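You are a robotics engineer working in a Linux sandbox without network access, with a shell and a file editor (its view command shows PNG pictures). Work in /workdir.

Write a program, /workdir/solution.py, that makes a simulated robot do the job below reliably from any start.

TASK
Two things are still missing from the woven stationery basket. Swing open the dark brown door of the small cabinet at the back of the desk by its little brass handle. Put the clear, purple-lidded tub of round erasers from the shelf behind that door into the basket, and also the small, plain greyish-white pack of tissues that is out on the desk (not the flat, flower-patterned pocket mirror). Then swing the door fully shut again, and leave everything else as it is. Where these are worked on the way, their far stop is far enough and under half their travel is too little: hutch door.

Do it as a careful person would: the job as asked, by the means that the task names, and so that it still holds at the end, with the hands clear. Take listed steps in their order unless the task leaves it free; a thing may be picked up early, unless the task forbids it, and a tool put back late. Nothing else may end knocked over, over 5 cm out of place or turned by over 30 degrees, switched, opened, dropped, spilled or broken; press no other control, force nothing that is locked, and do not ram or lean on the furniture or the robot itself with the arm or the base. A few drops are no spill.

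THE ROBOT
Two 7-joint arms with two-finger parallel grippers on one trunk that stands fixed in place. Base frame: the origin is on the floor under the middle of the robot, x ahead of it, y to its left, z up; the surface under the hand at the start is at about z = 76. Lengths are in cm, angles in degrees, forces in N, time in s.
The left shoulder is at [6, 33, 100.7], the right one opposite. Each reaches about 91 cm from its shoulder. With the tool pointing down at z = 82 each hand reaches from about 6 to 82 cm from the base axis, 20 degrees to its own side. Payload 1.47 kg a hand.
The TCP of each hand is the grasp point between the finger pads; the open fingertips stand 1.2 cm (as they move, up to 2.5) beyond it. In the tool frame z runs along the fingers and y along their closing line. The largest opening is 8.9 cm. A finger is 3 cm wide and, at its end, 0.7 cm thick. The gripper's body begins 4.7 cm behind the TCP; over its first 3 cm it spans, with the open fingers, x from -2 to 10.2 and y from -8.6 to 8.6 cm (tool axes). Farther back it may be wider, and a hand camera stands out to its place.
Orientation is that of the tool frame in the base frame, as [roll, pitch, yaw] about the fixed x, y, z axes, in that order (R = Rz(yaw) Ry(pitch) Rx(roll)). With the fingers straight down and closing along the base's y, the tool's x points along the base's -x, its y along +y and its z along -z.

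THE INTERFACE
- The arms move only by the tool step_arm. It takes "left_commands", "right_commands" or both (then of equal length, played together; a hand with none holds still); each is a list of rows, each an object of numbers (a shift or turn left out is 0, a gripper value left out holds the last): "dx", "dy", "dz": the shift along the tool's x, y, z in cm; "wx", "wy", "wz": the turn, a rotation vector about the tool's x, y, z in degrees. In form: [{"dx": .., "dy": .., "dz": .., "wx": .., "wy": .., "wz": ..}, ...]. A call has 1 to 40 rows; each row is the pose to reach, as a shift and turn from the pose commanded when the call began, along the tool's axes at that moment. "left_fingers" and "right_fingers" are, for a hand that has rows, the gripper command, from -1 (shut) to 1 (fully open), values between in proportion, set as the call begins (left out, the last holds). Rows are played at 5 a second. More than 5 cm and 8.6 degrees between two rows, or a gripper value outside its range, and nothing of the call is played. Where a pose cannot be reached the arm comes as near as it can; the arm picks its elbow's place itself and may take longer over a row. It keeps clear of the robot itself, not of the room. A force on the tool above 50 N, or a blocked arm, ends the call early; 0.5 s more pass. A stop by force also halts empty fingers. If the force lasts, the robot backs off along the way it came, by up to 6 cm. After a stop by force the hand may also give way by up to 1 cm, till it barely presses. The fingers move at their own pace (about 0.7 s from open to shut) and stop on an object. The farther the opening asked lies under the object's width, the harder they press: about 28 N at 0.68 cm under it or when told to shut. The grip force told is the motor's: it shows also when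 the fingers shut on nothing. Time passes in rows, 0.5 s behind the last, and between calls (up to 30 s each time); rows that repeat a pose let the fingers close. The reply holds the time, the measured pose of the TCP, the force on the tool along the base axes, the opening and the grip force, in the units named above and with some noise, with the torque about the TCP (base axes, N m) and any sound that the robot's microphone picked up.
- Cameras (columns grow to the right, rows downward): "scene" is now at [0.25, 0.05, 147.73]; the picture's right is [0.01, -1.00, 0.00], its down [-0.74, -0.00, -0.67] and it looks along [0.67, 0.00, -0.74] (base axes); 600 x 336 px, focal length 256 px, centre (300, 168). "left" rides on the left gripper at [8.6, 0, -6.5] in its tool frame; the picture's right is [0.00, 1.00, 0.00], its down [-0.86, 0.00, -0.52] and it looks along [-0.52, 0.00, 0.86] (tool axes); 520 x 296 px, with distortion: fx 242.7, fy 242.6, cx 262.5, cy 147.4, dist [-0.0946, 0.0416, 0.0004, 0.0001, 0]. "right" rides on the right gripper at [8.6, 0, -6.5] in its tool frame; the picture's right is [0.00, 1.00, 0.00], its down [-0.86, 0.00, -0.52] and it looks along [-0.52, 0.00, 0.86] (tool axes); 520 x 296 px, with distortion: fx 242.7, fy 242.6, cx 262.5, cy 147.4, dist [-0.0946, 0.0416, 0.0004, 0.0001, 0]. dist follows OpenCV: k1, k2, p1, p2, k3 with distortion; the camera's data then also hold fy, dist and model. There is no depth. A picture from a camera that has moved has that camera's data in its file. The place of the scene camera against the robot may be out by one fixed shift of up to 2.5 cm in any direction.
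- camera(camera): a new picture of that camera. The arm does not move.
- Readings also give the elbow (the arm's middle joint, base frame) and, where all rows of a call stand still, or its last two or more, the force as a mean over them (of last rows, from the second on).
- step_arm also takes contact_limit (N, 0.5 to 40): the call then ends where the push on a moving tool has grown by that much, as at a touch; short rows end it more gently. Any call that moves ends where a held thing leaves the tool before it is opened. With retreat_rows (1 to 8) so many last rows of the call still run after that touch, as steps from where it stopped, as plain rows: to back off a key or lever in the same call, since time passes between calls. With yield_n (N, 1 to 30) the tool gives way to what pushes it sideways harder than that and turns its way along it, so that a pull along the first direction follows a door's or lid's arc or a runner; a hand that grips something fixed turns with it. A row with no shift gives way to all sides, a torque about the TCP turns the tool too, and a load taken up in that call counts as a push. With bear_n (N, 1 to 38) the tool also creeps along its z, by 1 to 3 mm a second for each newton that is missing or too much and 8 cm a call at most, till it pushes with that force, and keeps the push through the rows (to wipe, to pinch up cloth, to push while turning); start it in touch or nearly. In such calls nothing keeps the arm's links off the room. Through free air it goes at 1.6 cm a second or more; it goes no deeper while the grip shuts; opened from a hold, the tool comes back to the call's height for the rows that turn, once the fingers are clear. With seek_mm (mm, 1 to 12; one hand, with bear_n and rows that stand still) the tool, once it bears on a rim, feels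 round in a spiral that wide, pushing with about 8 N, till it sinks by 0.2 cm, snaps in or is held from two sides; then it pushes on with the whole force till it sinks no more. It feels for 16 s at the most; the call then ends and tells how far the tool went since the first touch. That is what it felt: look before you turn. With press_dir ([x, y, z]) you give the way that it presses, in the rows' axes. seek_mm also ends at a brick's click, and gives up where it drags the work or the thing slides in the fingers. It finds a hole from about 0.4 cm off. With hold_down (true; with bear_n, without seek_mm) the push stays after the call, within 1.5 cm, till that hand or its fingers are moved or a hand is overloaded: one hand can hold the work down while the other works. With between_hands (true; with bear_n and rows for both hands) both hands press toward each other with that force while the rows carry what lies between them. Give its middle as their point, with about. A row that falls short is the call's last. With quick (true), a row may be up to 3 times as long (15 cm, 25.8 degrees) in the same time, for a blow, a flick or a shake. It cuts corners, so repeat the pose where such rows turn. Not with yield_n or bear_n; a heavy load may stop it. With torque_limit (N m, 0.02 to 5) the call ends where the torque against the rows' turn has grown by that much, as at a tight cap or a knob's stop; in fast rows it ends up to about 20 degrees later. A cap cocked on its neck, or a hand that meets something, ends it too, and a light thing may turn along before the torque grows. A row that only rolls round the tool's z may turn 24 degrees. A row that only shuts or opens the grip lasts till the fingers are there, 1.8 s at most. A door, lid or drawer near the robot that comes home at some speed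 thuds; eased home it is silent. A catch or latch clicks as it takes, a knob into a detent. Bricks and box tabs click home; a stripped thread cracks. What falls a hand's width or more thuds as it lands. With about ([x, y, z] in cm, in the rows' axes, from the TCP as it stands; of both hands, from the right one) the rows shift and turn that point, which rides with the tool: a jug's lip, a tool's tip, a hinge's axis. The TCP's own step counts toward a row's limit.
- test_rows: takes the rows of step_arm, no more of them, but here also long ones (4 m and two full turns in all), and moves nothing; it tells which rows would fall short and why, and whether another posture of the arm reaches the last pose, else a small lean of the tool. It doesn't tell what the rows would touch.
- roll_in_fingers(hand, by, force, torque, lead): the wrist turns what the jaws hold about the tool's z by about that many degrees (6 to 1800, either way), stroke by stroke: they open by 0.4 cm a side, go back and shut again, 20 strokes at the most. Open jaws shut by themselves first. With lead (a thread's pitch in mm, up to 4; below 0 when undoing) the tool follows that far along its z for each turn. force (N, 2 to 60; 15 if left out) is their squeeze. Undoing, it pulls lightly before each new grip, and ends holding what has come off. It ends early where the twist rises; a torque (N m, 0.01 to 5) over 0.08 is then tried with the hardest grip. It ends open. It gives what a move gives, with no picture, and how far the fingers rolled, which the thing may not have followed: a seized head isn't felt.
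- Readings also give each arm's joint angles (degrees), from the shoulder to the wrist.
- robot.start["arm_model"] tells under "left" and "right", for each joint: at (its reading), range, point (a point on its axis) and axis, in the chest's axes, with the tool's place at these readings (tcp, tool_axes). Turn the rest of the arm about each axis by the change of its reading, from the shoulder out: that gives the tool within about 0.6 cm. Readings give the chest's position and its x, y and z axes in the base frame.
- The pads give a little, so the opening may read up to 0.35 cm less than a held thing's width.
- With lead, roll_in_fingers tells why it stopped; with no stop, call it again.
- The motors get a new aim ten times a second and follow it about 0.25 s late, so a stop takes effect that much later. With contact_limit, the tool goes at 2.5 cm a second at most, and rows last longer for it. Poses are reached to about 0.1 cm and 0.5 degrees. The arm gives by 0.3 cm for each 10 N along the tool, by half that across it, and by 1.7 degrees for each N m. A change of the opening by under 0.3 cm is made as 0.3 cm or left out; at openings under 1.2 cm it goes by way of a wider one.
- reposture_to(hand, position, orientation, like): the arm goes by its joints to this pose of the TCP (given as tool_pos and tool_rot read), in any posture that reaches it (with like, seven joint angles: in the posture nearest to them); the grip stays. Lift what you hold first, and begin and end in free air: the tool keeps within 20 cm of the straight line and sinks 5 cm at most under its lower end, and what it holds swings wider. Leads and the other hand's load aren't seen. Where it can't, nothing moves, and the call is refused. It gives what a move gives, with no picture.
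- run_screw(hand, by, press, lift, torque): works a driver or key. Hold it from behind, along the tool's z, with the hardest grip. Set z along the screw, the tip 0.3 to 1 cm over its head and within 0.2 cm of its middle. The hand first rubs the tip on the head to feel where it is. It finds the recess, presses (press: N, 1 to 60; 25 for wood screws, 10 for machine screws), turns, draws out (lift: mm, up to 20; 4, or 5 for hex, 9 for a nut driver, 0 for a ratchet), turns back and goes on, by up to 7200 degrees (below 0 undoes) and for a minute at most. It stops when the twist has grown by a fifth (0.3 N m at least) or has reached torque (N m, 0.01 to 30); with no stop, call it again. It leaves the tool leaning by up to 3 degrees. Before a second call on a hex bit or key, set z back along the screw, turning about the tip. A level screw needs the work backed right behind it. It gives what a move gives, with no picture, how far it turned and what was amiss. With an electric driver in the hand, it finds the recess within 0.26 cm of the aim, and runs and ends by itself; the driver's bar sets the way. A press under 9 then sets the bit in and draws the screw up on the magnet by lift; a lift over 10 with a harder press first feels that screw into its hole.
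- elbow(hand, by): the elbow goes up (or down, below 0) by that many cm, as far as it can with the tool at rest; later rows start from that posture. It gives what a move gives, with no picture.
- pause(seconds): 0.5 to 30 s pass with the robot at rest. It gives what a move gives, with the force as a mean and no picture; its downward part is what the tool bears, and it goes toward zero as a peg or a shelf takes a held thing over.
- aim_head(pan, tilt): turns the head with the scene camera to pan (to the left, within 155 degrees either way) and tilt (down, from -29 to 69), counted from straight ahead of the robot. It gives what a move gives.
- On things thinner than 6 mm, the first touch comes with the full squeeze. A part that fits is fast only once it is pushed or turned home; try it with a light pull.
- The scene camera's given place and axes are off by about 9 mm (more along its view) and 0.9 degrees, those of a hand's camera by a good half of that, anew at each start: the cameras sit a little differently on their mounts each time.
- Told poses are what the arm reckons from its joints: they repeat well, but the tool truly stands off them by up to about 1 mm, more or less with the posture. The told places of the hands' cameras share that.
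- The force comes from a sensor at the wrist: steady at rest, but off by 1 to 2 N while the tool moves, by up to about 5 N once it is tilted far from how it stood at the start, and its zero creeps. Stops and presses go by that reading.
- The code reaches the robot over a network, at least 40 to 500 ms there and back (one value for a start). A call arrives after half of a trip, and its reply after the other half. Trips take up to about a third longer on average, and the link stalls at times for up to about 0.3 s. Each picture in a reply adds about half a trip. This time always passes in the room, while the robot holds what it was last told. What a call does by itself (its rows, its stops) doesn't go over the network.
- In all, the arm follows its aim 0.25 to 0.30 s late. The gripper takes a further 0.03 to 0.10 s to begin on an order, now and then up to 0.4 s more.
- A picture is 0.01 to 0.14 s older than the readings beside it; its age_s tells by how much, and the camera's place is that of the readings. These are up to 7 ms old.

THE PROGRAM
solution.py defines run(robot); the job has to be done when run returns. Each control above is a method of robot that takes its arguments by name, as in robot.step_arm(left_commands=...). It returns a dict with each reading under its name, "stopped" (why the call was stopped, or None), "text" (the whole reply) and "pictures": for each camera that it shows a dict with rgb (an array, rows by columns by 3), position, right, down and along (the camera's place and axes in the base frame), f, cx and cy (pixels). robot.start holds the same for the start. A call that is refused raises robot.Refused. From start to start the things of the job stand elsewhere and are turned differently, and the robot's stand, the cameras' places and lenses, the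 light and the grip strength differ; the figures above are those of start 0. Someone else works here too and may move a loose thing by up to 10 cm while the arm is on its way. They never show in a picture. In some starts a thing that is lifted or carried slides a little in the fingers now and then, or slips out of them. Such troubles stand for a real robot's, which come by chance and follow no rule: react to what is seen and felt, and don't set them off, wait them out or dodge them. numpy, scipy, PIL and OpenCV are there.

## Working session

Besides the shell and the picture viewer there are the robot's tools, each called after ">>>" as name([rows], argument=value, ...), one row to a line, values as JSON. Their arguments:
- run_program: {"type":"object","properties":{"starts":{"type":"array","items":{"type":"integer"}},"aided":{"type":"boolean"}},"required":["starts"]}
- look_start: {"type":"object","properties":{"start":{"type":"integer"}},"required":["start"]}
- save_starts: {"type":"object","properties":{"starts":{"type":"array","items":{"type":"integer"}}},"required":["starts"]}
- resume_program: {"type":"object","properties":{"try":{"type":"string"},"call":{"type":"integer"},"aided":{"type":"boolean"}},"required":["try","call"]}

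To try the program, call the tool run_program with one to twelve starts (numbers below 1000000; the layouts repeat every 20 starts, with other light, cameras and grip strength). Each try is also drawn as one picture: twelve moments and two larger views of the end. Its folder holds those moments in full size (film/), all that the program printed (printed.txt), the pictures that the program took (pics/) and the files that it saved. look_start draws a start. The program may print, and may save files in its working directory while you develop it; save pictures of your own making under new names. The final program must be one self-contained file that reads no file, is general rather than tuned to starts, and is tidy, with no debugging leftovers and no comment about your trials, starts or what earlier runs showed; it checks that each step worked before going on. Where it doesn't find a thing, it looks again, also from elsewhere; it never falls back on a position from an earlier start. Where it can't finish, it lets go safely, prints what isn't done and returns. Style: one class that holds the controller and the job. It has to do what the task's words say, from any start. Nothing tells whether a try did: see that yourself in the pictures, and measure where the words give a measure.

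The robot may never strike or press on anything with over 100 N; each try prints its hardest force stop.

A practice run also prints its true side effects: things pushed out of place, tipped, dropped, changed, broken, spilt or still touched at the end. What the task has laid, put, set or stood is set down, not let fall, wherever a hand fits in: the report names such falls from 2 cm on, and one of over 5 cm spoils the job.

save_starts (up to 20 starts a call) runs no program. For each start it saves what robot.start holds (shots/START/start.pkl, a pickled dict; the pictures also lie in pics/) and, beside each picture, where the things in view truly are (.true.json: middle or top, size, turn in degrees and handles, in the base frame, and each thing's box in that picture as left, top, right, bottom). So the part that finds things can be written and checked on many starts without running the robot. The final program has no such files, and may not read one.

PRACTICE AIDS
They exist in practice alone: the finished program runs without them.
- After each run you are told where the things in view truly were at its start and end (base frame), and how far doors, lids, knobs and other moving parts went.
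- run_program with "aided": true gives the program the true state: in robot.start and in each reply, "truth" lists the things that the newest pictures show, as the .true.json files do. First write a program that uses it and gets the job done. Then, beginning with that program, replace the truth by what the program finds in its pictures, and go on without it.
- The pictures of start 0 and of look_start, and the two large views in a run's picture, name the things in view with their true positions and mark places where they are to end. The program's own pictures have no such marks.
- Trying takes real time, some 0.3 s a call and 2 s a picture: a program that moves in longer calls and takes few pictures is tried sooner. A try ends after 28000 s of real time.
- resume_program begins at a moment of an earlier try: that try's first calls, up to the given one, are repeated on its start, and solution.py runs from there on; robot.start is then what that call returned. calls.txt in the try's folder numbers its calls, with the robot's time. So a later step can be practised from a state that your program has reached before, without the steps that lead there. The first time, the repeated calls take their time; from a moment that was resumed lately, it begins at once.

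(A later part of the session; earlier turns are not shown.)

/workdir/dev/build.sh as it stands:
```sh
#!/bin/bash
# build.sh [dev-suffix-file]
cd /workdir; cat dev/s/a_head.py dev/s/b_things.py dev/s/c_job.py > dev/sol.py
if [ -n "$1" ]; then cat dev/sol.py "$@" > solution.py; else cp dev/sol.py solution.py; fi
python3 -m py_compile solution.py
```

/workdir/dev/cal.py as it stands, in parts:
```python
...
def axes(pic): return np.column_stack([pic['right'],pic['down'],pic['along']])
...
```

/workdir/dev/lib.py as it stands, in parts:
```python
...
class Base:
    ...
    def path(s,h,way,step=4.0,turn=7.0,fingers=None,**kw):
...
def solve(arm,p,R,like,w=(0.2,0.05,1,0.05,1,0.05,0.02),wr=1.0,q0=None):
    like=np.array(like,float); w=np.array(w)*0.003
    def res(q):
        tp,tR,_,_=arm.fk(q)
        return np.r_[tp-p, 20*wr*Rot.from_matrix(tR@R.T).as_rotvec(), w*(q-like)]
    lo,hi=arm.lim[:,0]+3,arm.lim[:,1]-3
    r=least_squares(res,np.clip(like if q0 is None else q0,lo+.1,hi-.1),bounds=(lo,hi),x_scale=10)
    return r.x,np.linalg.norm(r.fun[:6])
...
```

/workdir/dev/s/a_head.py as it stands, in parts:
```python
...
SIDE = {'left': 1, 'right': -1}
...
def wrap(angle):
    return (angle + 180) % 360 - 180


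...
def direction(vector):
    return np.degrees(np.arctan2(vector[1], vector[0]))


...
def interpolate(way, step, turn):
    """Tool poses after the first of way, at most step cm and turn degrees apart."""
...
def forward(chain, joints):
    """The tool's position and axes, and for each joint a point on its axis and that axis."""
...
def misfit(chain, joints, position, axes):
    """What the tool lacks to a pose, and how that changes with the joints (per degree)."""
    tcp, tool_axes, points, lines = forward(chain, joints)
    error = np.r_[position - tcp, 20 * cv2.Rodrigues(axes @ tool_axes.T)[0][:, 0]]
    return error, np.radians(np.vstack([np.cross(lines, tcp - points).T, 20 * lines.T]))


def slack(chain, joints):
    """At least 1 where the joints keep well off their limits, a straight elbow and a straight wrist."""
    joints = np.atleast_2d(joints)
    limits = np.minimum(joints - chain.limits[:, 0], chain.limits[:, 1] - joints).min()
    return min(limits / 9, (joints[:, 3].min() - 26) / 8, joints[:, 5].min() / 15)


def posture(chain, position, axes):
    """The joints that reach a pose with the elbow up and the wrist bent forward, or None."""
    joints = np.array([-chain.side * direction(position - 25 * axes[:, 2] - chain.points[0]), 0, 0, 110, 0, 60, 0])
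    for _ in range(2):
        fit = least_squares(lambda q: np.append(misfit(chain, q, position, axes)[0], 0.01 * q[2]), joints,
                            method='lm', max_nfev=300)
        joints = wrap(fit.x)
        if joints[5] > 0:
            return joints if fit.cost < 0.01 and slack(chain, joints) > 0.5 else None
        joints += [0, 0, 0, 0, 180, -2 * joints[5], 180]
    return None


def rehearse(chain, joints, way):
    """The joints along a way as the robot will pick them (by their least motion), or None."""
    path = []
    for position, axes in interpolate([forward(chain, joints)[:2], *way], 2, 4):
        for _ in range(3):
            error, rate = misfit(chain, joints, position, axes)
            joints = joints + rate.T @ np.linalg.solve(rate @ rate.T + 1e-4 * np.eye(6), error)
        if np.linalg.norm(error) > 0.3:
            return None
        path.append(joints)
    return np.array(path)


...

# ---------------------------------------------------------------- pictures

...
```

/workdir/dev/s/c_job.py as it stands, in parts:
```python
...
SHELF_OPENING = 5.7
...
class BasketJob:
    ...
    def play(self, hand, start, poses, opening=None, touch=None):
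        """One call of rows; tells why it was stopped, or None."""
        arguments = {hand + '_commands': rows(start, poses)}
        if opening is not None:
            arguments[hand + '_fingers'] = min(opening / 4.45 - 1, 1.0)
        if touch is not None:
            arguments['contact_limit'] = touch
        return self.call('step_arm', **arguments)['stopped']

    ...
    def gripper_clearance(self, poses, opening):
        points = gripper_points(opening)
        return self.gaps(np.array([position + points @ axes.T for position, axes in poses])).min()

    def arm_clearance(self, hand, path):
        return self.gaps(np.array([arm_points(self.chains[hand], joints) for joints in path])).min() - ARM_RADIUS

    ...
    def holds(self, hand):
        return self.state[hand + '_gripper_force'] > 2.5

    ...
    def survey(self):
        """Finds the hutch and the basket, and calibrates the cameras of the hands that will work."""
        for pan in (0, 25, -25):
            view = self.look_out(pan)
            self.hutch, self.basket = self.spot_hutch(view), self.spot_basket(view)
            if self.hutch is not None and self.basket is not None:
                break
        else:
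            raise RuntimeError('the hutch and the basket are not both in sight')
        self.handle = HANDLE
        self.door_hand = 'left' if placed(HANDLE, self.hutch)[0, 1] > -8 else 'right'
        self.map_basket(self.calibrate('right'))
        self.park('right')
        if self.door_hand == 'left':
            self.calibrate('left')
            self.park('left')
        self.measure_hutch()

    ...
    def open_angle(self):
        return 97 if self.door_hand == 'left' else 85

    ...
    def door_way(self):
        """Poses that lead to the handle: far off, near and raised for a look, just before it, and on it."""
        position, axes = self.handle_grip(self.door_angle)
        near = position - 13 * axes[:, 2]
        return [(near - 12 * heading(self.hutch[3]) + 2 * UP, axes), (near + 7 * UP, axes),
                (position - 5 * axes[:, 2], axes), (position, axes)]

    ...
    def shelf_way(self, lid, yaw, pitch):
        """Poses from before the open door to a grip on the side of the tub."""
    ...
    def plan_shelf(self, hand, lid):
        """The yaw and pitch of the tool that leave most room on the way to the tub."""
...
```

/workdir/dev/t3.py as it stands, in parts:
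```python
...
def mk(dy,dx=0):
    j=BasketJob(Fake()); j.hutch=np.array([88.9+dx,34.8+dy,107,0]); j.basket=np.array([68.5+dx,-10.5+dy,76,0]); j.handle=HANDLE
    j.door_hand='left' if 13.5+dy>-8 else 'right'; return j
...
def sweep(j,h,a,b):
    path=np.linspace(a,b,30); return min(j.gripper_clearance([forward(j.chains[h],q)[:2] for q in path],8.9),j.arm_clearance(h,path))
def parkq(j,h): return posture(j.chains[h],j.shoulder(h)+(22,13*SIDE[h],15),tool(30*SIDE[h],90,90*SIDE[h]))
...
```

```bash
cd /workdir && sed -n 340,670p dev/s/c_job.py; cat dev/t3.py; cat dev/t0.py
```

```text
        raise RuntimeError('the handle does not stay where it is seen')

    def set_door(self, goal, tolerance):
        """Swings the door to the angle goal and tells whether it is seen to be there."""
        for _ in range(4):
            try:
                self.sight_door()
                if abs(max(self.door_angle, 0) - goal) < tolerance:
                    return True
                self.swing_door(goal)
            except self.failures as trouble:
                print(f'Door: {trouble}.')
                self.recover()
        return False

    def swing_door(self, goal):
        """Takes the handle, leads it to the angle goal and lets go again."""
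        hand = self.door_hand
        far, near, close, grip = self.door_way()
        self.exits[hand] = [close, near, far]
        self.move(hand, [close], opening=4.4)
        self.move(hand, [grip], step=0.5, touch=6)
        rest = self.force(hand)
        self.set_fingers(hand, 0)
        try:
            self.follow_arc(hand, goal, rest)
        finally:
            self.set_fingers(hand, 4.4)
            position, axes = self.pose(hand)
            self.exits[hand] = [(position - 6 * axes[:, 2], axes), *self.door_way()[1::-1]]
        self.move(hand, self.exits[hand][:2], step=2.5)
        del self.exits[hand][:2]

    def follow_arc(self, hand, goal, rest):
        """Leads the handle round the hinge, giving way across the arc; a door that shuts is pressed home."""
        angle, aim = self.door_angle, self.handle_grip(self.door_angle)
        stops = [stop for stop in range(4, 90, 13) if min(angle, goal) + 2 < stop < max(angle, goal) - 2]
        stops = sorted([*stops, goal], reverse=goal < angle) + ([] if goal else list(-np.arange(0.5, 7, 0.5)))
        lever, give, clicked = direction(self.handle) + self.hutch[3], np.zeros(3), False
        for stop in stops:
            if not 0.3 < self.state[hand + '_grip_width'] < 1.6:
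                raise RuntimeError('the handle is not in the fingers')
            push = (self.force(hand) - rest) @ spin(lever - angle)
            if stop < 0 and -push[1] > (5 if clicked else 32):
                break
            give += 0.014 * push * (1, 0, 1)
            pace = 0.5 if max(angle, stop) < 7 else 4
            poses = []
            for between in np.linspace(angle, stop, int(np.ceil(abs(stop - angle) / pace)) + 1)[1:]:
                position, axes = self.handle_grip(between)
                poses.append((position + spin(lever - between) @ give, axes))
            stopped = self.play(hand, aim, poses)
            angle, aim, clicked = stop, poses[-1], clicked or 'click' in self.state['text']
            position, axes = self.pose(hand)
            self.door_angle = max(wrap(lever - direction(position + 0.8 * axes[:, 2] - self.hutch[:3])), 0)
            if stopped or self.door_angle - max(angle, 0) > 6 or angle - self.door_angle > 6:
                raise RuntimeError(f'the door does not follow ({stopped})')

    # ------------------------------------------------------------ the shelf

    def spot_on_shelf(self, view):
        poses = grid(np.arange(3, 20, 0.8), np.arange(2.5 - DOOR_WIDTH, -2, 0.8), [SHELF + TUB.stances[0].height], [0])
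        poses[:, :3] = placed(poses[:, :3], self.hutch)
        score, lid = search([view], LID, poses, (0, 1), 0.7, 2)[0]
        return lid if score > 0.65 else None

    def shelf_way(self, lid, yaw, pitch):
        """Poses from before the open door to a grip on the side of the tub."""
        axes, ahead = tool(yaw, pitch), heading(yaw)
        grip = lid[:3] - 3.1 * UP - 1.2 * ahead
        far = grip - 18 * ahead + 8 * UP
        door_edge = -DOOR_WIDTH * np.cos(np.radians(self.door_angle))
        stage = placed((-31, min(local(far, self.hutch)[1], door_edge - 15), 11), self.hutch)[0]
        return [(position, axes) for position in (stage, far, grip - 9 * ahead + 1.2 * UP, grip - 5 * ahead, grip)]

    def plan_shelf(self, hand, lid):
        """The yaw and pitch of the tool that leave most room on the way to the tub."""
        chain, plans = self.chains[hand], []
        for pitch, yaw in itertools.product((20, 25, 30), range(-40, 41, 5)):
            way = self.shelf_way(lid, yaw, pitch)
            clearance = self.gripper_clearance(interpolate(way, 2, 8), SHELF_OPENING)
            start = posture(chain, *way[0]) if clearance > -0.3 else None
            path = None if start is None else rehearse(chain, start, way)
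            if path is not None:
                merit = min(clearance, self.arm_clearance(hand, path) - 0.5, 3 * slack(chain, path) - 1.5, 2)
                plans.append((merit - 0.02 * abs(pitch - 25) - 0.005 * abs(yaw), yaw, pitch))
        if not plans or max(plans)[0] < -0.8:
            raise RuntimeError('there is no room to reach the tub on its shelf')
        return max(plans)[1:]

    def fetch_from_shelf(self, lid):
        """Takes the tub from the side and stands it on the desk, where a hand can take it from above."""
        hand, stance = self.door_hand, TUB.stances[0]
        approach = self.plan_shelf(hand, lid)
        planned, way = lid, self.shelf_way(lid, *approach)
        self.travel(hand, *way[0], opening=SHELF_OPENING)
        self.call('elbow', hand=hand, by=20)
        for step in (1, 2, 3):
            self.exits[hand] = way[step - 1::-1]
            self.move(hand, [way[step]], step=3)
            poses = lid + grid(span(0, 4, 0.7), span(0, 4, 0.7), [0], [0])
            score, lid = search([self.look(hand)], LID, poses, (0, 1, 2), 0.6, 2)[0]
            if score < 0.6 or apart(lid, planned) > 2.5:
                raise RuntimeError('the tub is no longer where it was seen')
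            lid[2] = planned[2]
            way = self.shelf_way(lid, *approach)
        self.exits[hand] = way[2::-1]
        self.move(hand, [way[3]])
        if self.move(hand, [way[4]], step=0.5, touch=5):
            raise RuntimeError('the hand met something on the shelf')
        self.grip(hand, stance, 4.0, 4.5)
        self.move(hand, [(way[4][0] + 1.2 * UP, way[4][1])], step=0.6)
        self.move(hand, way[2:0:-1], step=2)
        del self.exits[hand][:2]
        self.set_on_desk(hand)

    # ------------------------------------------------------------ the desk

    def plan_set_down(self, hand):
        """A way for the load to a free place on the desk in easy reach of the right hand; it keeps its tilt."""
        chain, start = self.chains[hand], self.pose(hand)
        places = grid(span(38, 8, 4), span(-15, 45, 5), [DESK + self.loads[hand].hang])
        reach = apart(places, self.shoulder('right'))
        places = places[(free_room(self.overview, places) > 7) & (reach > 28) & (reach < 60)]
        options = sorted(itertools.product(places, range(-90, 91, 15)),
                         key=lambda option: apart(option[0], start[0]) + 0.15 * abs(option[1]))
        for before, ease in (([], 1.3), (self.exits[hand], 1.3), ([], 0.7)):
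            for place, turn in options:
                axes = spin(turn) @ start[1]
                way = [*before, (np.append(place[:2], HOVER - 3), axes), (place + 2 * UP, axes)]
                if self.gripper_clearance(interpolate([start, *way], 4, 15), SHELF_OPENING) < 2.5:
                    continue
                path = rehearse(chain, self.joints(hand), way)
                if (path is not None and slack(chain, path) > ease and self.arm_clearance(hand, path) > 2
                        and self.in_reach(hand, way)):
                    return way[:-1], (place, axes)
        raise RuntimeError('there is no free place on the desk in reach')

    def in_reach(self, hand, way):
        reply = self.robot.test_rows(**{hand + '_commands': rows(self.pose(hand), way)})
        return 'fall short' not in reply['text']

    def set_on_desk(self, hand):
        way, end = self.plan_set_down(hand)
        self.exits[hand] = []
        self.move(hand, way, step=3.5)
        self.set_down(hand, *end)

    def spot_on_desk(self, thing, view, passed_over):
        """Where on the desk the thing stands; None if it isn't seen there."""
        stance = thing.stances[0]
        poses = grid(span(46, 30, 1), span(self.basket[1] + 10, 60, 1), [DESK + stance.height], stance.yaws[::2])
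        poses = poses[apart(poses, self.basket) > RIM_RADIUS]
        for score, pose in search([view], stance.shape, poses, (0, 1, 3)[:min(len(stance.yaws) + 1, 3)], 0.8, 6):
            if score > 0.75 and looks_like(thing, view, pose) and all(apart(pose, place) > 3 for place in passed_over):
                return pose
        return None

    def sight_on_desk(self, hand, thing, near):
        """The stance and pose of the thing in a new picture of the hand, or None."""
        view, fits = self.look(hand), []
        for stance in thing.stances:
            poses = grid(span(near[0], 7, 0.9), span(near[1], 7, 0.9), [DESK + stance.height], stance.yaws)
            score, pose = search([view], stance.shape, poses, (0, 1, 3)[:min(len(stance.yaws) + 1, 3)], 0.7, 3)[0]
            if score > 0.6 and looks_like(thing, view, pose):
                fits.append((score, stance, pose))
        return max(fits, key=lambda fit: fit[0])[1:] if fits else None

    def downward(self, hand, position, yaws, opening):
        """Straight-down tool axes at one of the yaws (the earlier the better) that reach position with room."""
        chain, options = self.chains[hand], []
        for rank, yaw in enumerate(yaws):
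            axes = tool(yaw, 90)
            low, high = posture(chain, position, axes), posture(chain, np.append(position[:2], HOVER), axes)
            if low is not None and high is not None:
                column = [(position + height * UP, axes) for height in range(0, 18, 3)]
                clearance = min(self.gripper_clearance(column, opening), self.arm_clearance(hand, [low, high]))
                merit = min(clearance, 0.5) + min(slack(chain, [low, high]), 1) - 0.03 * rank
                options.append((merit, yaw))
        return tool(max(options)[1], 90) if options and max(options)[0] > 0 else None

    def grasp(self, hand, stance, pose):
        """The tool's pose for taking a thing from above, or None if this hand can't."""
        position = np.append(pose[:2], DESK + max(stance.height - 1.4, 2.6))
        yaws = pose[3] + np.arange(0, 360, 180 if len(stance.yaws) > 1 else 30)
        wanted = self.grasp_yaw + direction(position - self.shoulder(hand))
        axes = self.downward(hand, position, sorted(yaws, key=lambda yaw: abs(wrap(yaw - wanted))), stance.wide + 2.6)
        return None if axes is None else (position, axes)

    def pick(self, thing, pose):
        """Takes the thing off the desk from above; returns the hand that has it, or None if it isn't there."""
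        stance = thing.stances[0]
        hand = next((hand for hand in ('right', 'left') if self.grasp(hand, stance, pose)), None)
        if hand is None:
            raise RuntimeError(f'neither hand reaches the {thing.name}')
        if hand not in self.mounts:
            self.calibrate(hand)
            self.park(hand)
        height = HOVER
        for _ in range(5):
            position, axes = self.grasp(hand, stance, pose) or (None, None)
            if position is None:
                raise RuntimeError(f'the {hand} hand does not reach the {thing.name}')
            above = np.append(position[:2], HOVER), axes
            if np.linalg.norm(turn_between(self.pose(hand)[1], axes)) > 20 or not self.exits[hand]:
                self.withdraw(hand)
                self.travel(hand, *above, opening=8.9)
            self.exits[hand] = [above]
            self.move(hand, [(np.append(position[:2], height), axes)], step=3)
            seen = self.sight_on_desk(hand, thing, pose)
            if seen is None:
                return None
            (stance, pose), close = seen, height < HOVER
            if close and apart(pose, position) < 1.5:
                break
            height = DESK + max(stance.height, 5) + 5.5
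        else:
            raise RuntimeError(f'the {thing.name} does not stay in its place')
        position = np.append(pose[:2], DESK + max(stance.height - 1.4, 2.6))
        yaw = direction(axes[:, 0])
        axes = tool(yaw + wrap(2 * (pose[3] - yaw)) / 2, 90) if len(stance.yaws) > 1 else axes
        self.move(hand, [(np.append(position[:2], DESK + stance.height + 3.5), axes)], opening=stance.wide + 2.6)
        if self.move(hand, [(position, axes)], step=0.5, touch=5):
            raise RuntimeError(f'the fingers landed on something by the {thing.name}')
        self.grip(hand, stance, stance.tight, position[2] - DESK)
        self.move(hand, [(position + 2 * UP, axes)], step=1)
        self.withdraw(hand)
        return hand

    # ------------------------------------------------------------ the basket

    def basket_pose(self, hand, thing):
        """The tool's pose for setting its load down in the basket, or None if this hand can't."""
        load = self.loads[hand]
        if load.stance is thing.stances[0] and thing.name in self.spots:
            *spot, yaw = self.spots[thing.name]
            yaws = [yaw + turn + half for turn in (0, 8, -8, 16, -16, 24, -24) for half in (0, 180)]
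        else:
            spot, yaws = (-5, -3 if thing is TUB else 3, BASKET_FLOOR + 0.8), range(0, 360, 30)
        position = placed(spot, self.basket)[0] + load.hang * UP
        axes = self.downward(hand, position, np.add(yaws, self.basket[3]), load.stance.wide + 1.1)
        return None if axes is None else (position, axes)

    def put_in_basket(self, hand, thing):
        height = HOVER
        for _ in range(4):
            position, axes = self.basket_pose(hand, thing) or (None, None)
            if position is None:
                raise RuntimeError(f'the {hand} hand does not reach into the basket')
            self.travel(hand, np.append(position[:2], height), axes)
            before = self.basket
            if not self.follow_basket(self.look(hand)):
                height += 6
            elif apart(self.basket, before) < 1.5 and abs(self.basket[3] - before[3]) < 6:
                position = placed(local(position, before), self.basket)[0]
                self.move(hand, [(np.append(position[:2], HOVER - 3), axes)])
                self.set_down(hand, position, axes)
                return
        raise RuntimeError('the basket is not where it was')

    # ------------------------------------------------------------ the whole

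    def carry(self, thing, pose):
        """Takes the thing from the desk to the basket, or else nearer to the right hand; tells which."""
        hand = self.pick(thing, pose)
        if hand is None:
            return 'missed'
        if hand == 'left' and self.basket_pose(hand, thing) is None:
            self.set_on_desk(hand)
            return 'moved'
        self.put_in_basket(hand, thing)
        return 'delivered'

    def stow(self, thing):
        """Gets the thing into the basket from wherever it is, and tells whether it is seen to be there."""
        before, passed_over, outcome = None, [], None
        for _ in range(10):
            try:
                view = self.overview = self.look_out()
                before = before or view
                news = changes(before, view)
                in_basket = apart(news, self.basket) < RIM_RADIUS
                if outcome == 'delivered' and in_basket.any():
                    return True
                outcome = None
                lid = self.spot_on_shelf(view) if thing is TUB else None
                if lid is not None:
                    pack = self.spot_on_desk(PACK, view, [])
                    self.standing = [] if pack is None else [pack[:3]]
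                    self.fetch_from_shelf(lid)
                    continue
                pose = self.spot_on_desk(thing, view, passed_over)
                if pose is None:
                    return False
                outcome = self.carry(thing, pose)
                if outcome == 'missed':
                    passed_over.append(pose)
            except self.failures as trouble:
                print(f'{thing.name.capitalize()}: {trouble}.')
                self.recover()
        return False

    def run(self):
        left_to_do = ['open the door', f'stow the {TUB.name}', f'stow the {PACK.name}', 'shut the door']
        try:
            self.survey()
            if self.set_door(self.open_angle(), 8):
                left_to_do.remove('open the door')
            for thing in (TUB, PACK):
                self.standing = []
                if self.stow(thing):
                    left_to_do.remove(f'stow the {thing.name}')
            if self.set_door(0, 0.7):
                left_to_do.remove('shut the door')
            self.recover()
        except self.failures as trouble:
            print(f'Giving up: {trouble}.')
        print('Not done: ' + ', '.join(left_to_do) + '.' if left_to_do else 'All done.')


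def run(robot):
    BasketJob(robot).run()
exec(open('dev/t0.py').read())
np.set_printoptions(precision=1)
class Fake:
    Refused=ValueError
    def __init__(s): s.start=pickle.load(open('shots/0/start.pkl','rb'))
    def test_rows(s,**k): return {'text':''}
def mk(dy,dx=0):
    j=BasketJob(Fake()); j.hutch=np.array([88.9+dx,34.8+dy,107,0]); j.basket=np.array([68.5+dx,-10.5+dy,76,0]); j.handle=HANDLE
    j.door_hand='left' if 13.5+dy>-8 else 'right'; return j
def setq(j,h,q):
    p,R=forward(j.chains[h],q)[:2]; j.state[h+'_joint angles']=q; j.state[h+'_tool_pos']=p; j.state[h+'_tool_rot']=Rotation.from_matrix(R).as_euler('xyz',degrees=True)
def sweep(j,h,a,b):
    path=np.linspace(a,b,30); return min(j.gripper_clearance([forward(j.chains[h],q)[:2] for q in path],8.9),j.arm_clearance(h,path))
def parkq(j,h): return posture(j.chains[h],j.shoulder(h)+(22,13*SIDE[h],15),tool(30*SIDE[h],90,90*SIDE[h]))
if __name__=='__main__':
  for dy in (10,5,0,-10,-20,-30):
    j=mk(dy)
    for h in {'right',j.door_hand}:
        side=SIDE[h]; q0=parkq(j,h); target=placed((-5,10 if h=='left' else -5,2),j.basket)[0]; out=[]
        for yaw,pitch,roll,distance in CALIBRATION_VIEWS:
            axes=tool(direction(target-j.shoulder(h))+side*yaw,pitch,side*roll); p=target-axes@(CAMERA_PLACE+distance*CAMERA_AXIS); q=posture(j.chains[h],p,axes)
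            if q is None: out.append('None'); continue
            out.append('%s c%.0f'%(q[3:].round().astype(int),sweep(j,h,q0,q))); q0=q
        print(dy,h[0],*out)
    h=j.door_hand; axes=tool(-38,0,90); aside=placed((0,-DOOR_WIDTH/2,5),j.hutch)[0]-axes@(CAMERA_PLACE+38*CAMERA_AXIS); q0=parkq(j,h); out=[]
    for p,R in ((aside,axes),j.door_way()[0]):
        q=posture(j.chains[h],p,R); out.append('None' if q is None else '%s c%.0f'%(q.round().astype(int),sweep(j,h,q0,q))); q0=q if q is not None else q0
    j.door_angle=j.open_angle(); q=posture(j.chains[h],*j.door_way()[0]); print('   door',*out,q.round(),sweep(j,h,parkq(j,h),q).round(1))
import sys,glob,pickle,time
np_=__import__('numpy'); np_.set_printoptions(suppress=True,precision=2,linewidth=170)
exec(open('dev/sol.py').read())
def load(f,off=None):
    p=pickle.load(open(f,'rb')); v=undistorted(p)
    return (v if off is None else remounted(v,off)),{t['name']:t for t in p['truth'] or []}
def draw(v,items,scale=1,gain=1):
    im=cv2.resize(np.clip((np.exp(v.image)-10)*gain,0,255).astype(np.uint8),None,fx=scale,fy=scale,interpolation=cv2.INTER_CUBIC)[...,::-1].copy()
    for sh,pose in items:
        for z in outlines(v,sh,np.array(pose,float)[None])[0][0]: cv2.circle(im,(int((z.real+.5)*scale),int((z.imag+.5)*scale)),1,(0,255,0),-1)
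    return im
def sheet(name,ims,cols):
    H=max(i.shape[0] for i in ims); W=max(i.shape[1] for i in ims)
    ims=[cv2.copyMakeBorder(i,0,H-i.shape[0],0,W-i.shape[1],0) for i in ims]
    while len(ims)%cols: ims.append(0*ims[0])
    cv2.imwrite(name,np.vstack([np.hstack(ims[i:i+cols]) for i in range(0,len(ims),cols)]))
```

View /workdir/start0/pics/000_scene.png

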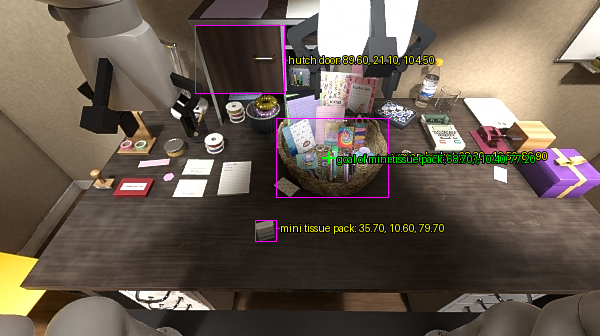

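```bash
cd /workdir && cat > dev/t4.py <<'EOF'
__name__='x'
exec(open('dev/t3.py').read())
j=mk(0); print(j.chains['left'].limits.T)
def allq(chain,p,R,w=0.01):
    out=[]
    rng=np.random.default_rng(0)
    for _ in range(40):
        q0=rng.uniform(chain.limits[:,0],chain.limits[:,1]); q0[2]=0
        fit=least_squares(lambda q: np.append(misfit(chain,q,p,R)[0],w*q[2]),q0,method='lm',max_nfev=300)
        q=wrap(fit.x)
        if fit.cost<0.01 and not any(abs(q-o).max()<2 for o in out): out.append(q)
    return out
for dy in (10,5,0,-10,-20,-30):
    j=mk(dy); h=j.door_hand; j.door_angle=j.open_angle()
    for p,R in (j.door_way()[0],j.door_way()[3]):
        print(dy,h,p,[ (q.round().astype(int).tolist(),round(slack(j.chains[h],q),1)) for q in allq(j.chains[h],p,R) if q[3]>0 and q[5]>0])
EOF
python3 dev/t4.py; cat dev/e6.py
```

```text
[[-175. -116. -175.   -3. -175.  -95. -175.]
 [ 175.  118.  175.  181.  175.  178.  175.]]
10 left [ 46.3  59.9 109. ] [([116, -147, 0, 113, -74, 101, -123], np.float64(-3.5)), ([-65, 14, 0, 113, 78, 106, 142], np.float64(3.7))]
10 left [ 67.5  50.7 107. ] [([142, -141, 0, 99, -95, 85, -132], np.float64(-2.8)), ([-38, 26, 0, 99, 94, 84, 145], np.float64(3.3))]
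5 left [ 46.3  54.9 109. ] [([-62, 6, 0, 123, 79, 103, 140], np.float64(3.9)), ([119, -153, 0, 123, -76, 98, -120], np.float64(-4.1))]
5 left [ 67.5  45.7 107. ] [([147, -145, 0, 106, -99, 83, -129], np.float64(-3.3)), ([-33, 21, 0, 106, 97, 81, 142], np.float64(3.6))]
0 left [ 46.3  49.9 109. ] [([123, -159, 0, 132, -79, 96, -117], np.float64(-4.8)), ([-58, -1, 0, 132, 81, 100, 139], np.float64(4.0))]
0 left [ 67.5  40.7 107. ] [([-28, 17, 0, 112, 101, 77, 140], np.float64(3.9)), ([152, -149, 0, 112, -103, 80, -126], np.float64(-3.7))]
-10 left [ 46.3  39.9 109. ] [([133, -169, 0, 147, -88, 91, -112], np.float64(-5.9)), ([-47, -17, 0, 147, 89, 92, 140], np.float64(3.8))]
-10 left [ 67.5  30.7 107. ] [([-16, 11, 0, 119, 110, 68, 136], np.float64(4.3)), ([163, -154, 0, 120, -114, 75, -121], np.float64(-4.3))]
-20 left [ 46.3  29.9 109. ] [([149, -177, 0, 159, -103, 86, -108], np.float64(-6.8)), ([-29, -31, 0, 159, 100, 77, 141], np.float64(2.5))]
-20 left [ 67.5  20.7 107. ] [([-2, 8, 0, 122, 121, 59, 131], np.float64(3.9)), ([176, -157, 0, 123, -126, 69, -116], np.float64(-4.5))]
-30 right [ 43.9  13.2 109. ] [([76, 37, 0, 80, -81, 107, -152], np.float64(2.6)), ([-104, -128, 0, 80, 77, 104, 136], np.float64(-1.4))]
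-30 right [ 66.8   6.2 107. ] [([52, 46, 0, 68, -92, 86, -156], np.float64(2.1)), ([-128, -123, 0, 68, 93, 86, 145], np.float64(-0.8))]

SH={'left':np.array([6,33,100.7]),'right':np.array([6,-33,100.7])}
SG={'left':1,'right':-1}
def down(a): return Rz(a)@frame([0,0,-1],[1,0,0])
def bear(h,p): return np.degrees(np.arctan2(p[1]-SH[h][1],p[0]-SH[h][0]))
def outline(w):
    prof=[(2.2,w/2+.7,1.5),(1.3,w/2+1.45,1.5),(-2.3,w/2+1.6,1.5),(-5.2,7.5,1.5),(-7,7.5,1.5),(-9,5.3,3.75),(-17,5.3,3.75)]
    pts=[]
    for a,b in zip(prof,prof[1:]):
        for t in np.linspace(0,1,6):
            z,y,x=np.array(a)*(1-t)+np.array(b)*t
            pts+=[(sx*x,sy*y,z) for sx in(-1,1) for sy in(-1,1)]
    pts+=[(10.2,sy*2.2,z) for sy in(-1,1) for z in(-5,-8)]
    return np.array(pts)
def sd(P,o,u,lo,hi):
    v=np.array([-u[1],u[0]]); q=np.stack([(P[:,:2]-o)@u,(P[:,:2]-o)@v],1)
    d=np.maximum(lo-q,q-hi); return np.linalg.norm(np.maximum(d,0),axis=1)+np.minimum(d.max(1),0)
def clear(P,o,ang):
    u=np.array([1.,0]); c=np.minimum(sd(P,o,u,np.array([0,0]),np.array([25,1.4])),sd(P,o,u,np.array([0,-28.8]),np.array([25,-27.5])))
    return np.minimum(c,sd(P,o,Rz(-ang)[:2,0],np.array([0,-27.4]),np.array([1.5,0])))
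def spheres(arm,sg,q):
    p,R,P,A=arm.fk(q); back=A[4]*np.sign(A[4]@(P[3]-P[4]))
    return np.array([P[4],P[4]+sg*6*A[5],P[4]+sg*5*A[5]+10*back,P[4]+20*back,p-24.7*R[:,2]])
def W(w): return w/4.45-1
def run(robot):
    b=Base(robot)
    T=lambda n:[t for t in robot.start['truth'] if n in t['name']][0]
    t=T('hutch'); K=np.array(T('tissue')['centre']); B=np.array(T('basket')['centre'])
    def elb(h):
        q0=b.q(h); t0=b.last['clock']; rep=b.take(robot.elbow(hand=h,by=20)); print('  elbow',q0,'->',b.q(h),round(b.last['clock']-t0,1),rep['stopped'],rep['text'][:0])
    def dlike(h,spin): return [0,0,0,100,0,100,SG[h]*spin]
    def todown(h,p,a,**k):
        spin=(a-bear(h,p)+180)%360-180
        b.sgoto(h,p,down(a),dlike(h,spin),**k); elb(h)
    def park(h):
        p=[28,46*SG[h],116]; todown(h,p,bear(h,p)-90*SG[h])
    print(b.q('left'),b.q('right'))
    park('right'); park('left'); b.show('left','park'); b.show('right','park')
    b.take(robot.aim_head(pan=0,tilt=40)); b.snap('scene','head0')
    H=np.array(t['handles'][0]); P=np.array(t['pivot']); P[2]=H[2]
    h='left' if H[1]+8>0 else 'right'; sg=SG[h]
    amax=97 if h=='left' else 85
    y0=bear(h,H)-10; y1=-(amax-52)
    like=[0,0,0,120,160*sg,40,90*sg]
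    R=side(y0)
    b.sgoto(h,H-26*R[:,2],R,like); elb(h); b.show(h,'pre')
    b.move(h,H-6*R[:,2],R,fingers=0.0)
    b.move(h,H-0.8*R[:,2],R,step=1.5)
    b.grip(h,-1); b.show(h)
    def swing(stops):
        for a0,a1 in zip(stops,stops[1:]):
            way=[]; z=b.pose(h)[0][2]+0.012*b.last[h+'_force'][2]
            for a in np.linspace(a0,a1,int(np.ceil(abs(a1-a0)/(5 if abs(a1-a0)>10 else .7)))+1)[1:]:
                R=side(y0+(y1-y0)*a/amax); p=P+Rz(-a)@(H-P)-0.8*R[:,2]; p[2]=z; way.append((p,R))
            rep=b.path(h,way); b.show(h,a1); print(rep['text'][-200:] if 'sound' in rep['text'].lower() or 'click' in rep['text'] else '')
    swing((0,4,30,65,amax))
    b.grip(h,0); R=b.pose(h)[1]
    b.move(h,b.pose(h)[0]-14*R[:,2])
    b.move(h,b.pose(h)[0]+[-12,0,3]); b.show(h); qback=b.q(h)
    park(h); b.snap('scene','head1')
    o=P[:2]; ang=amax+1
    # tub
    edge=P+Rz(-ang)@[1.5,-27.4,0]
    ys=min(edge[1]-17,P[1]-14)
    stage=np.array([56,ys,104.])
    tl=[0,20,0,110,0,-25,0]
    b.sgoto(h,stage-[0,0,-4],up(0,25),tl); elb(h); b.show(h,'stage')
    b.move(h,[62,ys-2,104],up(5,5)); b.snap(h,'tub0')
    b.move(h,[72,ys,102],up(10,5)); b.snap(h,'tub1')
    U=np.array(b.truth('eraser tub')['centre']); U[2]=97.8
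    best=None
    for pitch in (25,20):
        for yaw in range(-35,41,5):
            R=up(yaw,pitch); hd=Rz(yaw)[:,0]; p=U-1.2*hd
            c=min(clear(p-k*hd+outline(5.7)@R.T,o,ang).min() for k in (0,2,4,8))
            if c<-.5: continue
            q,e=solve(b.arm[h],p,R,[0,50,0,70,0,-20,0])
            if e>.1 or q[3]<33: continue
            ca=clear(spheres(b.arm[h],sg,q),o,ang).min()-4.6
            s=min(c,ca-1,2.5)+.3*(pitch==25)-.005*abs(yaw-bear(h,U))
            if best is None or s>best[0]: best=(s,yaw,pitch,c,ca)
    print('PLAN',best,U); _,yaw,pitch,_,_=best
    R=up(yaw,pitch); hd=Rz(yaw)[:,0]; p=U-1.2*hd
    lift=np.array([0,0,1.2])
    mid=p-20*hd+[0,0,5]; mid[1]=min(mid[1],ys+4)
    b.move(h,mid,R,fingers=W(5.7)); elb(h); b.show(h,'mid'); b.snap(h,'tub2')
    b.move(h,p-9*hd+lift,R); b.show(h,'pre'); b.snap(h,'tub3')
    b.move(h,p-5*hd,R); b.snap(h,'tub4'); print(b.truth('eraser tub'))
    b.move(h,p,R,step=.4,contact_limit=6); b.show(h,'at')
    b.grip(h,W(4.0)); b.show(h,'grip')
    b.move(h,p+lift,R,step=.5); b.show(h,'lift')
    b.path(h,[(p-9*hd+lift,R)],step=1.5); b.snap(h,'held0'); print(b.truth('eraser tub'))
    b.path(h,[(mid,R),(stage,up(0,pitch))],step=3,turn=5); elb(h); b.show(h,'out')
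    # spot
    b.snap('scene','head2'); K=np.array(b.truth('tissue')['centre']) if b.truth('tissue') else K
    cand=[]
    for x in range(26,47,4):
        for y in range(-50,30,5):
            S=np.array([x,y,80.5])
            if not 30<np.linalg.norm((S-SH['right'])[:2])<62: continue
            for ya in range(-90,91,15):
                d=Rz(ya)[:,0]; line=S-np.arange(0,30,2)[:,None]*d
                c=min(np.linalg.norm((line-K)[:,:2],axis=1).min()-3, np.linalg.norm((line-B)[:,:2],axis=1).min()-20.5)
                wr=S-26*d; r=np.linalg.norm((wr-SH[h])[:2])
                if c<11 or wr[0]<14 or not 22<r<50: continue
                off=(ya-bear(h,wr)+180)%360-180
                cand.append((min(c,14)-.03*abs(off)-.1*abs(r-33)+.1*min(x,34),x,y,ya))
    cand.sort(reverse=True)
    for s,x,y,ya in cand[:30]:
        q,e=solve(b.arm[h],np.array([x,y,80.5]),up(ya,pitch),[0,30,0,120,0,-55,0])
        if e<.1: break
    print('SPOT',s,x,y,ya,np.round(q),K,spheres(b.arm[h],sg,q)[:,2])
    S=np.array([x,y,80.5]); R=up(ya,pitch); d=Rz(ya)[:,0]
    b.move(h,S+[0,0,20],R,step=3,turn=5); elb(h); b.show(h,'over')
    b.move(h,S+[0,0,2.5],step=2); b.show(h,'low')
    b.move(h,S-[0,0,1],R,step=.15,contact_limit=4); b.show(h,'down')
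    b.grip(h,W(6.5)); b.snap(h,'set0'); print(b.truth('eraser tub'))
    p=b.pose(h)[0]
    b.path(h,[(p-7*R[:,2],R),(p-7*d+[0,0,24],R)],step=3); b.show(h,'left it')
    park(h); b.show(h,'park')
    b.snap('scene','head3')
    r='right'
    def pick(name,a,top,wopen,wshut):
        O=np.array(b.truth(name)['centre'])
        todown(r,[O[0],O[1],104],a,fingers=W(wopen)); b.snap(r,name[:3]+'A'); b.show(r,'over')
        b.move(r,[O[0],O[1],top+7],down(a)); b.snap(r,name[:3]+'B'); O=np.array(b.truth(name)['centre']); print(b.truth(name))
        b.move(r,[O[0],O[1],top+4],down(a))
        b.move(r,[O[0],O[1],top-1.4],down(a),step=.5,contact_limit=6); b.show(r,'at')
        b.grip(r,W(wshut)); b.show(r,'grip')
        b.move(r,[O[0],O[1],100],down(a),step=2); b.snap(r,name[:3]+'H'); b.show(r,'up');print(b.truth(name))
    def put(name,p,a,z,wopen):
        todown(r,[p[0],p[1],100],a); b.show(r,'above'); b.snap(r,name[:3]+'P')
        b.move(r,[p[0],p[1],z+3],down(a),step=2); b.show(r,'low')
        b.move(r,[p[0],p[1],z-1],down(a),step=.15,contact_limit=4); b.show(r,'down %.1f'%z)
        b.grip(r,W(wopen)); b.show(r,'open')
        b.move(r,[p[0],p[1],z+5],down(a),step=1); b.snap(r,name[:3]+'Q')
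        b.move(r,[p[0],p[1],102],down(a),step=3); b.snap(r,name[:3]+'R'); print(b.truth(name))
    pt=B+[-6,-11.2,0]; pp=B+[-1.5,-13,0]
    def best_a(p,opts):
        return [a for a in opts if abs((a-bear(r,p)+180)%360-180)<166][0]
    a=best_a(pt,[240,230,220])
    pick('eraser tub',bear(r,S)+(a-bear(r,pt)+180)%360-180,83.7,8.9,4.4); put('eraser tub',pt,a,76.9+6.3,5.9)
    b.move(r,b.pose(r)[0]+[-15,0,4]); park(r); b.snap('scene','head4')
    tk=b.truth('tissue'); a=tk['yaw']+90
    if abs((a-bear(r,K)+180)%360-180)>160: a+=180
    pick('tissue',a,83.5,8.9,4.7); put('tissue',pp,best_a(pp,[160,170,180,190]),77.5+6.1,6.0)
    b.move(r,b.pose(r)[0]+[-15,0,4]); park(r); b.snap('scene','head5')
    b.sweep(h,qback,fingers=0.); b.snap(h,'back0'); td=b.truth('hutch'); now=td['now']; print('door',now)
    R=side(y0+(y1-y0)*now/amax); G=P+Rz(-now)@(H-P)
    b.move(h,G-14*R[:,2],R); b.move(h,G-5*R[:,2],R); b.move(h,G-.8*R[:,2],R,step=1.5); b.grip(h,-1); b.show(h)
    swing((now,65,30,6,1,0,-.5))
    b.grip(h,0); R=b.pose(h)[1]; b.move(h,b.pose(h)[0]-26*R[:,2]); park(h); b.snap('scene','head6'); print(b.truth('hutch'))
    print(' '*3000)
```

```bash
cd /workdir && python3 - <<'EOF'
s=open('dev/s/a_head.py').read()
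a=s.index('def posture('); b=s.index('def rehearse(')
s=s[:a]+'''def posture(chain, position, axes):
    """The joints that reach a pose with the elbow up and the wrist bent forward, or None."""
    bearing = direction(position - 25 * axes[:, 2] - chain.points[0])
    joints = np.array([-chain.side * bearing, 0, 0, 110, 0, 60, 0])
    for _ in range(60):
        error, rate = misfit(chain, joints, position, axes)
        if np.linalg.norm(error) < 0.02:
            return joints if slack(chain, joints) > 0.5 else None
        rate[:, 2] = 0
        step = rate.T @ np.linalg.solve(rate @ rate.T + 1e-4 * np.eye(6), error)
        joints = joints + step * min(1, 25 / abs(step).max())
        joints = wrap(joints + (joints[5] < 0) * np.array([0, 0, 0, 0, 180, -2 * joints[5], 180]))
    return None


'''+s[b:]
open('dev/s/a_head.py','w').write(s)
EOF
dev/build.sh; cat > dev/t4.py <<'EOF'
__name__='x'
exec(open('dev/t3.py').read())
j=mk(0); rng=np.random.default_rng(0)
for h in SIDE:
    c=j.chains[h]; bad=0; n=0; t=time.time()
    for _ in range(300):
        q=np.array([rng.uniform(-70,70),rng.uniform(-30,60),0,rng.uniform(40,150),rng.uniform(-165,165),rng.uniform(15,125),rng.uniform(-165,165)])
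        p,R=forward(c,q)[:2]; r=posture(c,p,R); n+=1
        if r is None or abs(r-q).max()>2: bad+=1; print(q.round(),None if r is None else r.round())
    print(h,bad,n,time.time()-t)
EOF
python3 dev/t4.py; python3 dev/t3.py
```

```text
[-13.  52.   0.  45. 106.  61. 109.] None
[ -37.  -30.    0.   44.  162.   42. -152.] None
left 2 300 0.47452473640441895
[ -7. -29.   0.  47.  60.  91.  25.] [-156.  -21.    0.   49. -144.  123.   56.]
[ 60.  35.   0.  48. 145.  58.  42.] None
[  -6.   29.    0.   40. -151.   72.  -99.] None
[-15. -19.   0.  49. -10.  30. -77.] None
[-23. -30.   0.  78. 111.  24. 138.] None
[ -52.   30.    0.   65. -111.  111. -107.] None
[  -7.   -0.    0.   64.   66.   16. -131.] None
[ 37.  33.   0.  50. -71.  90. -81.] None
[ 21.  42.   0.  51. -56.  17. 140.] None
right 9 300 0.4781374931335449
10 r [117   0  29   0] c14 [127  -1  31  67] c13 [132  20  24 -42] c12 [130  10  34 -88] c11 [112 -11  50 -82] c10
10 l [120   0  28   0] c14 [130  -1  31  67] c13 [135  20  24 -42] c12 [133   9  34 -87] c11 [115 -11  50 -81] c11
   door [-26  -3   0 128 106  69 142] c14 [  2 -13   0 140 156  39 109] c16 [-65.  14.   0. 113.  78. 106. 142.] 12.8
5 r [121   0  28   0] c14 [131  -1  31  67] c13 [136  20  24 -42] c13 [134   9  34 -87] c11 [116 -11  50 -81] c11
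5 l [116   0  29   0] c14 [126  -1  31  67] c13 [131  20  24 -42] c12 [130  10  34 -88] c10 [111 -11  50 -82] c10
   door [-19  -6   0 132 111  63 140] c14 [  6 -12   0 138 157  39 108] c16 [-62.   6.   0. 123.  79. 103. 140.] 13.5
0 r [124   0  28   0] c14 [134  -1  31  66] c13 [138  19  25 -42] c13 [137   9  35 -86] c12 [119 -11  50 -80] c11
0 l [110   0  30   0] c14 [121  -2  31  68] c13 [127  20  23 -42] c11 [125  10  34 -88] c10 [105 -10  51 -83] c10
   door [-11  -9   0 134 117  57 137] c14 [ 11  -9   0 136 159  38 107] c16 [-58.  -1.   0. 132.  81. 100. 139.] 13.5
-10 r [129   0  28   0] c14 [138   0  31  65] c13 [142  19  26 -41] c13 [140   9  35 -86] c13 [123 -12  50 -79] c12
-10 l [96  0 34  0] c14 [109  -2  33  69] c13 [116  20  24 -42] c12 [113  10  35 -89] c10 [ 91  -9  55 -85] c10
   door [  5  -9   0 133 131  45 129] c14 [ 19  -3   0 129 162  37 105] c16 [-47. -17.   0. 147.  89.  92. 140.] 13.5
-20 r [129   0  28   0] c14 [138   0  31  65] c13 [143  19  26 -41] c13 [141   8  36 -85] c14 [124 -12  50 -79] c12
-20 l [75  0 41  0] c14 [93 -3 38 70] c13 [101  18  27 -40] c13 [ 98  10  39 -89] c12 [ 70  -8  61 -88] c12
   door [ 20  -4   0 126 148  36 117] c14 [ 27   5   0 120 164  36 103] c16 [-29. -31.   0. 159. 100.  77. 141.] 13.5
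-30 r [127   0  28   0] c14 [136   0  31  66] c13 [141  19  25 -41] c13 [139   9  35 -86] c14 [122 -11  50 -79] c12
   door [  52   28    0   90  -90   90 -153] c14 [  22  -10    0  137 -148   42 -115] c14 [  76.   37.    0.   80.  -81.  107. -152.] 2.6
```

```bash
cd /workdir && cat > dev/w.py <<'EOF'


import pickle, time, traceback, sys
np.set_printoptions(suppress=True, precision=1, linewidth=200)
_depth = [0]
def _fmt(x):
    if isinstance(x, View): return 'view'
    if isinstance(x, Thing): return x.name
    if isinstance(x, Stance): return 'stance%.1f' % x.height
    if isinstance(x, np.ndarray):
        if x.shape == (3, 3):
            e = Rotation.from_matrix(x); z = x[:, 2]
            return 'down%.0f' % direction(x[:, 0]) if z[2] < -.98 else 'R(%.0f,%.0f)' % (direction(z), -np.degrees(np.arcsin(z[2])))
        return str(np.round(x, 2 if x.size < 5 else 1).tolist()) if x.size < 10 else 'arr'
    if isinstance(x, (tuple, list)): return '(' + ','.join(_fmt(v) for v in x[:5]) + ')'
    if isinstance(x, float): return '%.2f' % x
    return str(x)
_search = search
def search(views, shape, poses, free, gap, keep=4):
    t = time.process_time(); r = _search(views, shape, poses, free, gap, keep)
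    print('  ' * _depth[0] + ' ~search', len(poses), _fmt(r[:3]), '%.1fs' % (time.process_time() - t)); return r
_mo = mount_offset
def mount_offset(views):
    r = _mo(views); print('  ' * _depth[0] + ' ~mount', np.round(r[0], 2).tolist(), r[1]); return r
_ch = changes
def changes(a, b):
    r = _ch(a, b); print('  ' * _depth[0] + ' ~changes', np.round(r[:8, :2]).tolist()); return r
_ll = purpleness
def purpleness(v, p):
    r = _ll(v, p); print('  ' * _depth[0] + ' ~purple %.2f' % r); return r
class Dev(BasketJob):
    n = 0; calls = 0; last_truth = {}
    def call(self, control, **a):
        r = super().call(control, **a); self.calls += 1
        pad = '  ' * _depth[0]
        if control == 'camera':
            self.n += 1; p = dict(r['pictures'][a['camera']]); p['truth'] = r.get('truth'); p['mount'] = self.mounts.get(a['camera']); p['shift'] = self.head_shift.copy()
            pickle.dump(p, open('p%02d_%s.pkl' % (self.n, a['camera']), 'wb'))
            print(pad + ' #pic', self.n, a['camera'], ' '.join('%s%s/%s' % (t['name'].split()[-1], np.round(t['centre'], 1).tolist(), round(t.get('now', t.get('yaw', 0)) or 0, 1)) for t in r.get('truth') or []))
        elif control == 'step_arm':
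            h = 'left' if 'left_commands' in a else 'right'; txt = r['text']
            heard = txt[txt.index('heard'):][:60].split('\n')[0] if 'heard' in txt else ''
            print(pad + ' >%.0fs' % r['clock'], h[0], len(a[h + '_commands']), np.array(r[h + '_tool_pos']), 'q', np.round(r[h + '_joint angles']).astype(int).tolist(), 'F', np.round(r[h + '_force']).astype(int).tolist(), 'w%.2f/%.0f' % (r[h + '_grip_width'], r[h + '_gripper_force']), ('STOP ' + r['stopped'][:110]) if r['stopped'] else '', heard)
        return r
def _wrap(name):
    f = getattr(BasketJob, name)
    static = isinstance(BasketJob.__dict__[name], staticmethod)
    def g(self, *a, **k):
        print('  ' * _depth[0] + name + _fmt(a)); _depth[0] += 1
        try:
            r = f(*a, **k) if static else f(self, *a, **k)
        except Exception as e:
            print('  ' * _depth[0] + '!! ' + name, repr(e)[:200]); raise
        finally:
            _depth[0] -= 1
        if r is not None: print('  ' * _depth[0] + '= ' + name, _fmt(r))
        if name == 'measure_hutch': print('HUTCH', _fmt(self.hutch), _fmt(self.handle), 'shift', _fmt(self.head_shift))
        if name in ('map_basket', 'follow_basket'): print('BASKET', _fmt(self.basket), {k: _fmt(v) for k, v in self.spots.items()}, len(self.marks[0]))
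        if name in ('sight_door', 'follow_arc'): print('ANGLE %.1f' % self.door_angle)
        return r
    setattr(Dev, name, g)
for _n in 'survey spot_hutch spot_basket calibrate map_basket follow_basket measure_hutch sight_door set_door swing_door follow_arc spot_on_shelf plan_shelf fetch_from_shelf plan_set_down set_on_desk set_down spot_on_desk sight_on_desk pick put_in_basket carry stow recover lower_in_place locate search_around'.split():
    if _n in BasketJob.__dict__: _wrap(_n)
def run(robot):
    try: Dev(robot).run()
    except Exception: traceback.print_exc(file=sys.stdout)
    print(' ' * 3000)
EOF
dev/build.sh dev/w.py; cat > dev/t5.py <<'EOF'
__name__='x'
exec(open('dev/t3.py').read())
for dy,ty in ((0,-12.8),(-10,-7.2),(0,-5.4),(-30,-21.5),(5,-21.5),(5,-23),(0,-5.9),(-30,-6),(-10,-23),(10,-5.4),(-20,-5.4),(-20,-23)):
    j=mk(dy); h=j.door_hand; j.door_angle=j.open_angle(); lid=np.array([94,34.8+dy+ty,100.9,0]); t=time.time()
    try:
        ap=j.plan_shelf(h,lid); way=j.shelf_way(lid,*ap); q=posture(j.chains[h],*way[0]); path=rehearse(j.chains[h],q,way)
        print(dy,ty,ap,'c%.1f a%.1f s%.1f'%(j.gripper_clearance(interpolate(way,2,8),SHELF_OPENING),j.arm_clearance(h,path),slack(j.chains[h],path)),q.round(),path[-1].round(),'sweep %.1f'%sweep(j,h,parkq(j,h),q),'%.1fs'%(time.time()-t))
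    except RuntimeError as e: print(dy,ty,e)
EOF
python3 dev/t5.py
```

```text
0 -12.8 (10, 20) c2.2 a5.1 s1.1 [ 21. -20.   0. 128. -81.  30.  92.] [  6.  61.   4.  48. -87.  17.  90.] sweep 2.9 0.5s
-10 -7.2 (20, 20) c0.9 a2.3 s0.9 [ 39.  -8.   0. 116. -77.  56.  98.] [ 15.  70.  -0.  33. -73.  34.  84.] sweep 1.5 0.4s
0 -5.4 (30, 20) c0.6 a6.0 s2.0 [ 32. -13.   0. 120. -77.  59.  99.] [  9.  65.  -3.  42. -76.  36.  90.] sweep 4.4 0.3s
-30 -21.5 (-15, 25) c0.4 a4.0 s1.0 [ 34. -12.   0. 118. -71.  46.  89.] [ 13.  69.   3.  34. -65.  31.  72.] sweep 8.1 0.3s
5 -21.5 (-25, 25) c1.8 a2.8 s1.1 [  7. -24.   0. 132.  65.  18. -72.] [ 15.  64. -15.  44.  77.  21. -71.] sweep 8.4 0.3s
5 -23 (-25, 25) c0.3 a4.2 s0.9 [  9. -24.   0. 132.  64.  16. -69.] [ 17.  66. -17.  42.  78.  20. -69.] sweep 9.2 0.3s
0 -5.9 (30, 20) c1.1 a6.5 s1.9 [ 33. -12.   0. 120. -77.  60.  99.] [ 10.  65.  -3.  41. -75.  36.  90.] sweep 4.5 0.3s
-30 -6 there is no room to reach the tub on its shelf
-10 -23 there is no room to reach the tub on its shelf
10 -5.4 (35, 20) c1.4 a5.7 s2.1 [ 22. -18.   0. 125. -78.  54.  97.] [  2.  64.  -1.  43. -78.  34.  90.] sweep 8.0 0.3s
-20 -5.4 there is no room to reach the tub on its shelf
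-20 -23 there is no room to reach the tub on its shelf
```

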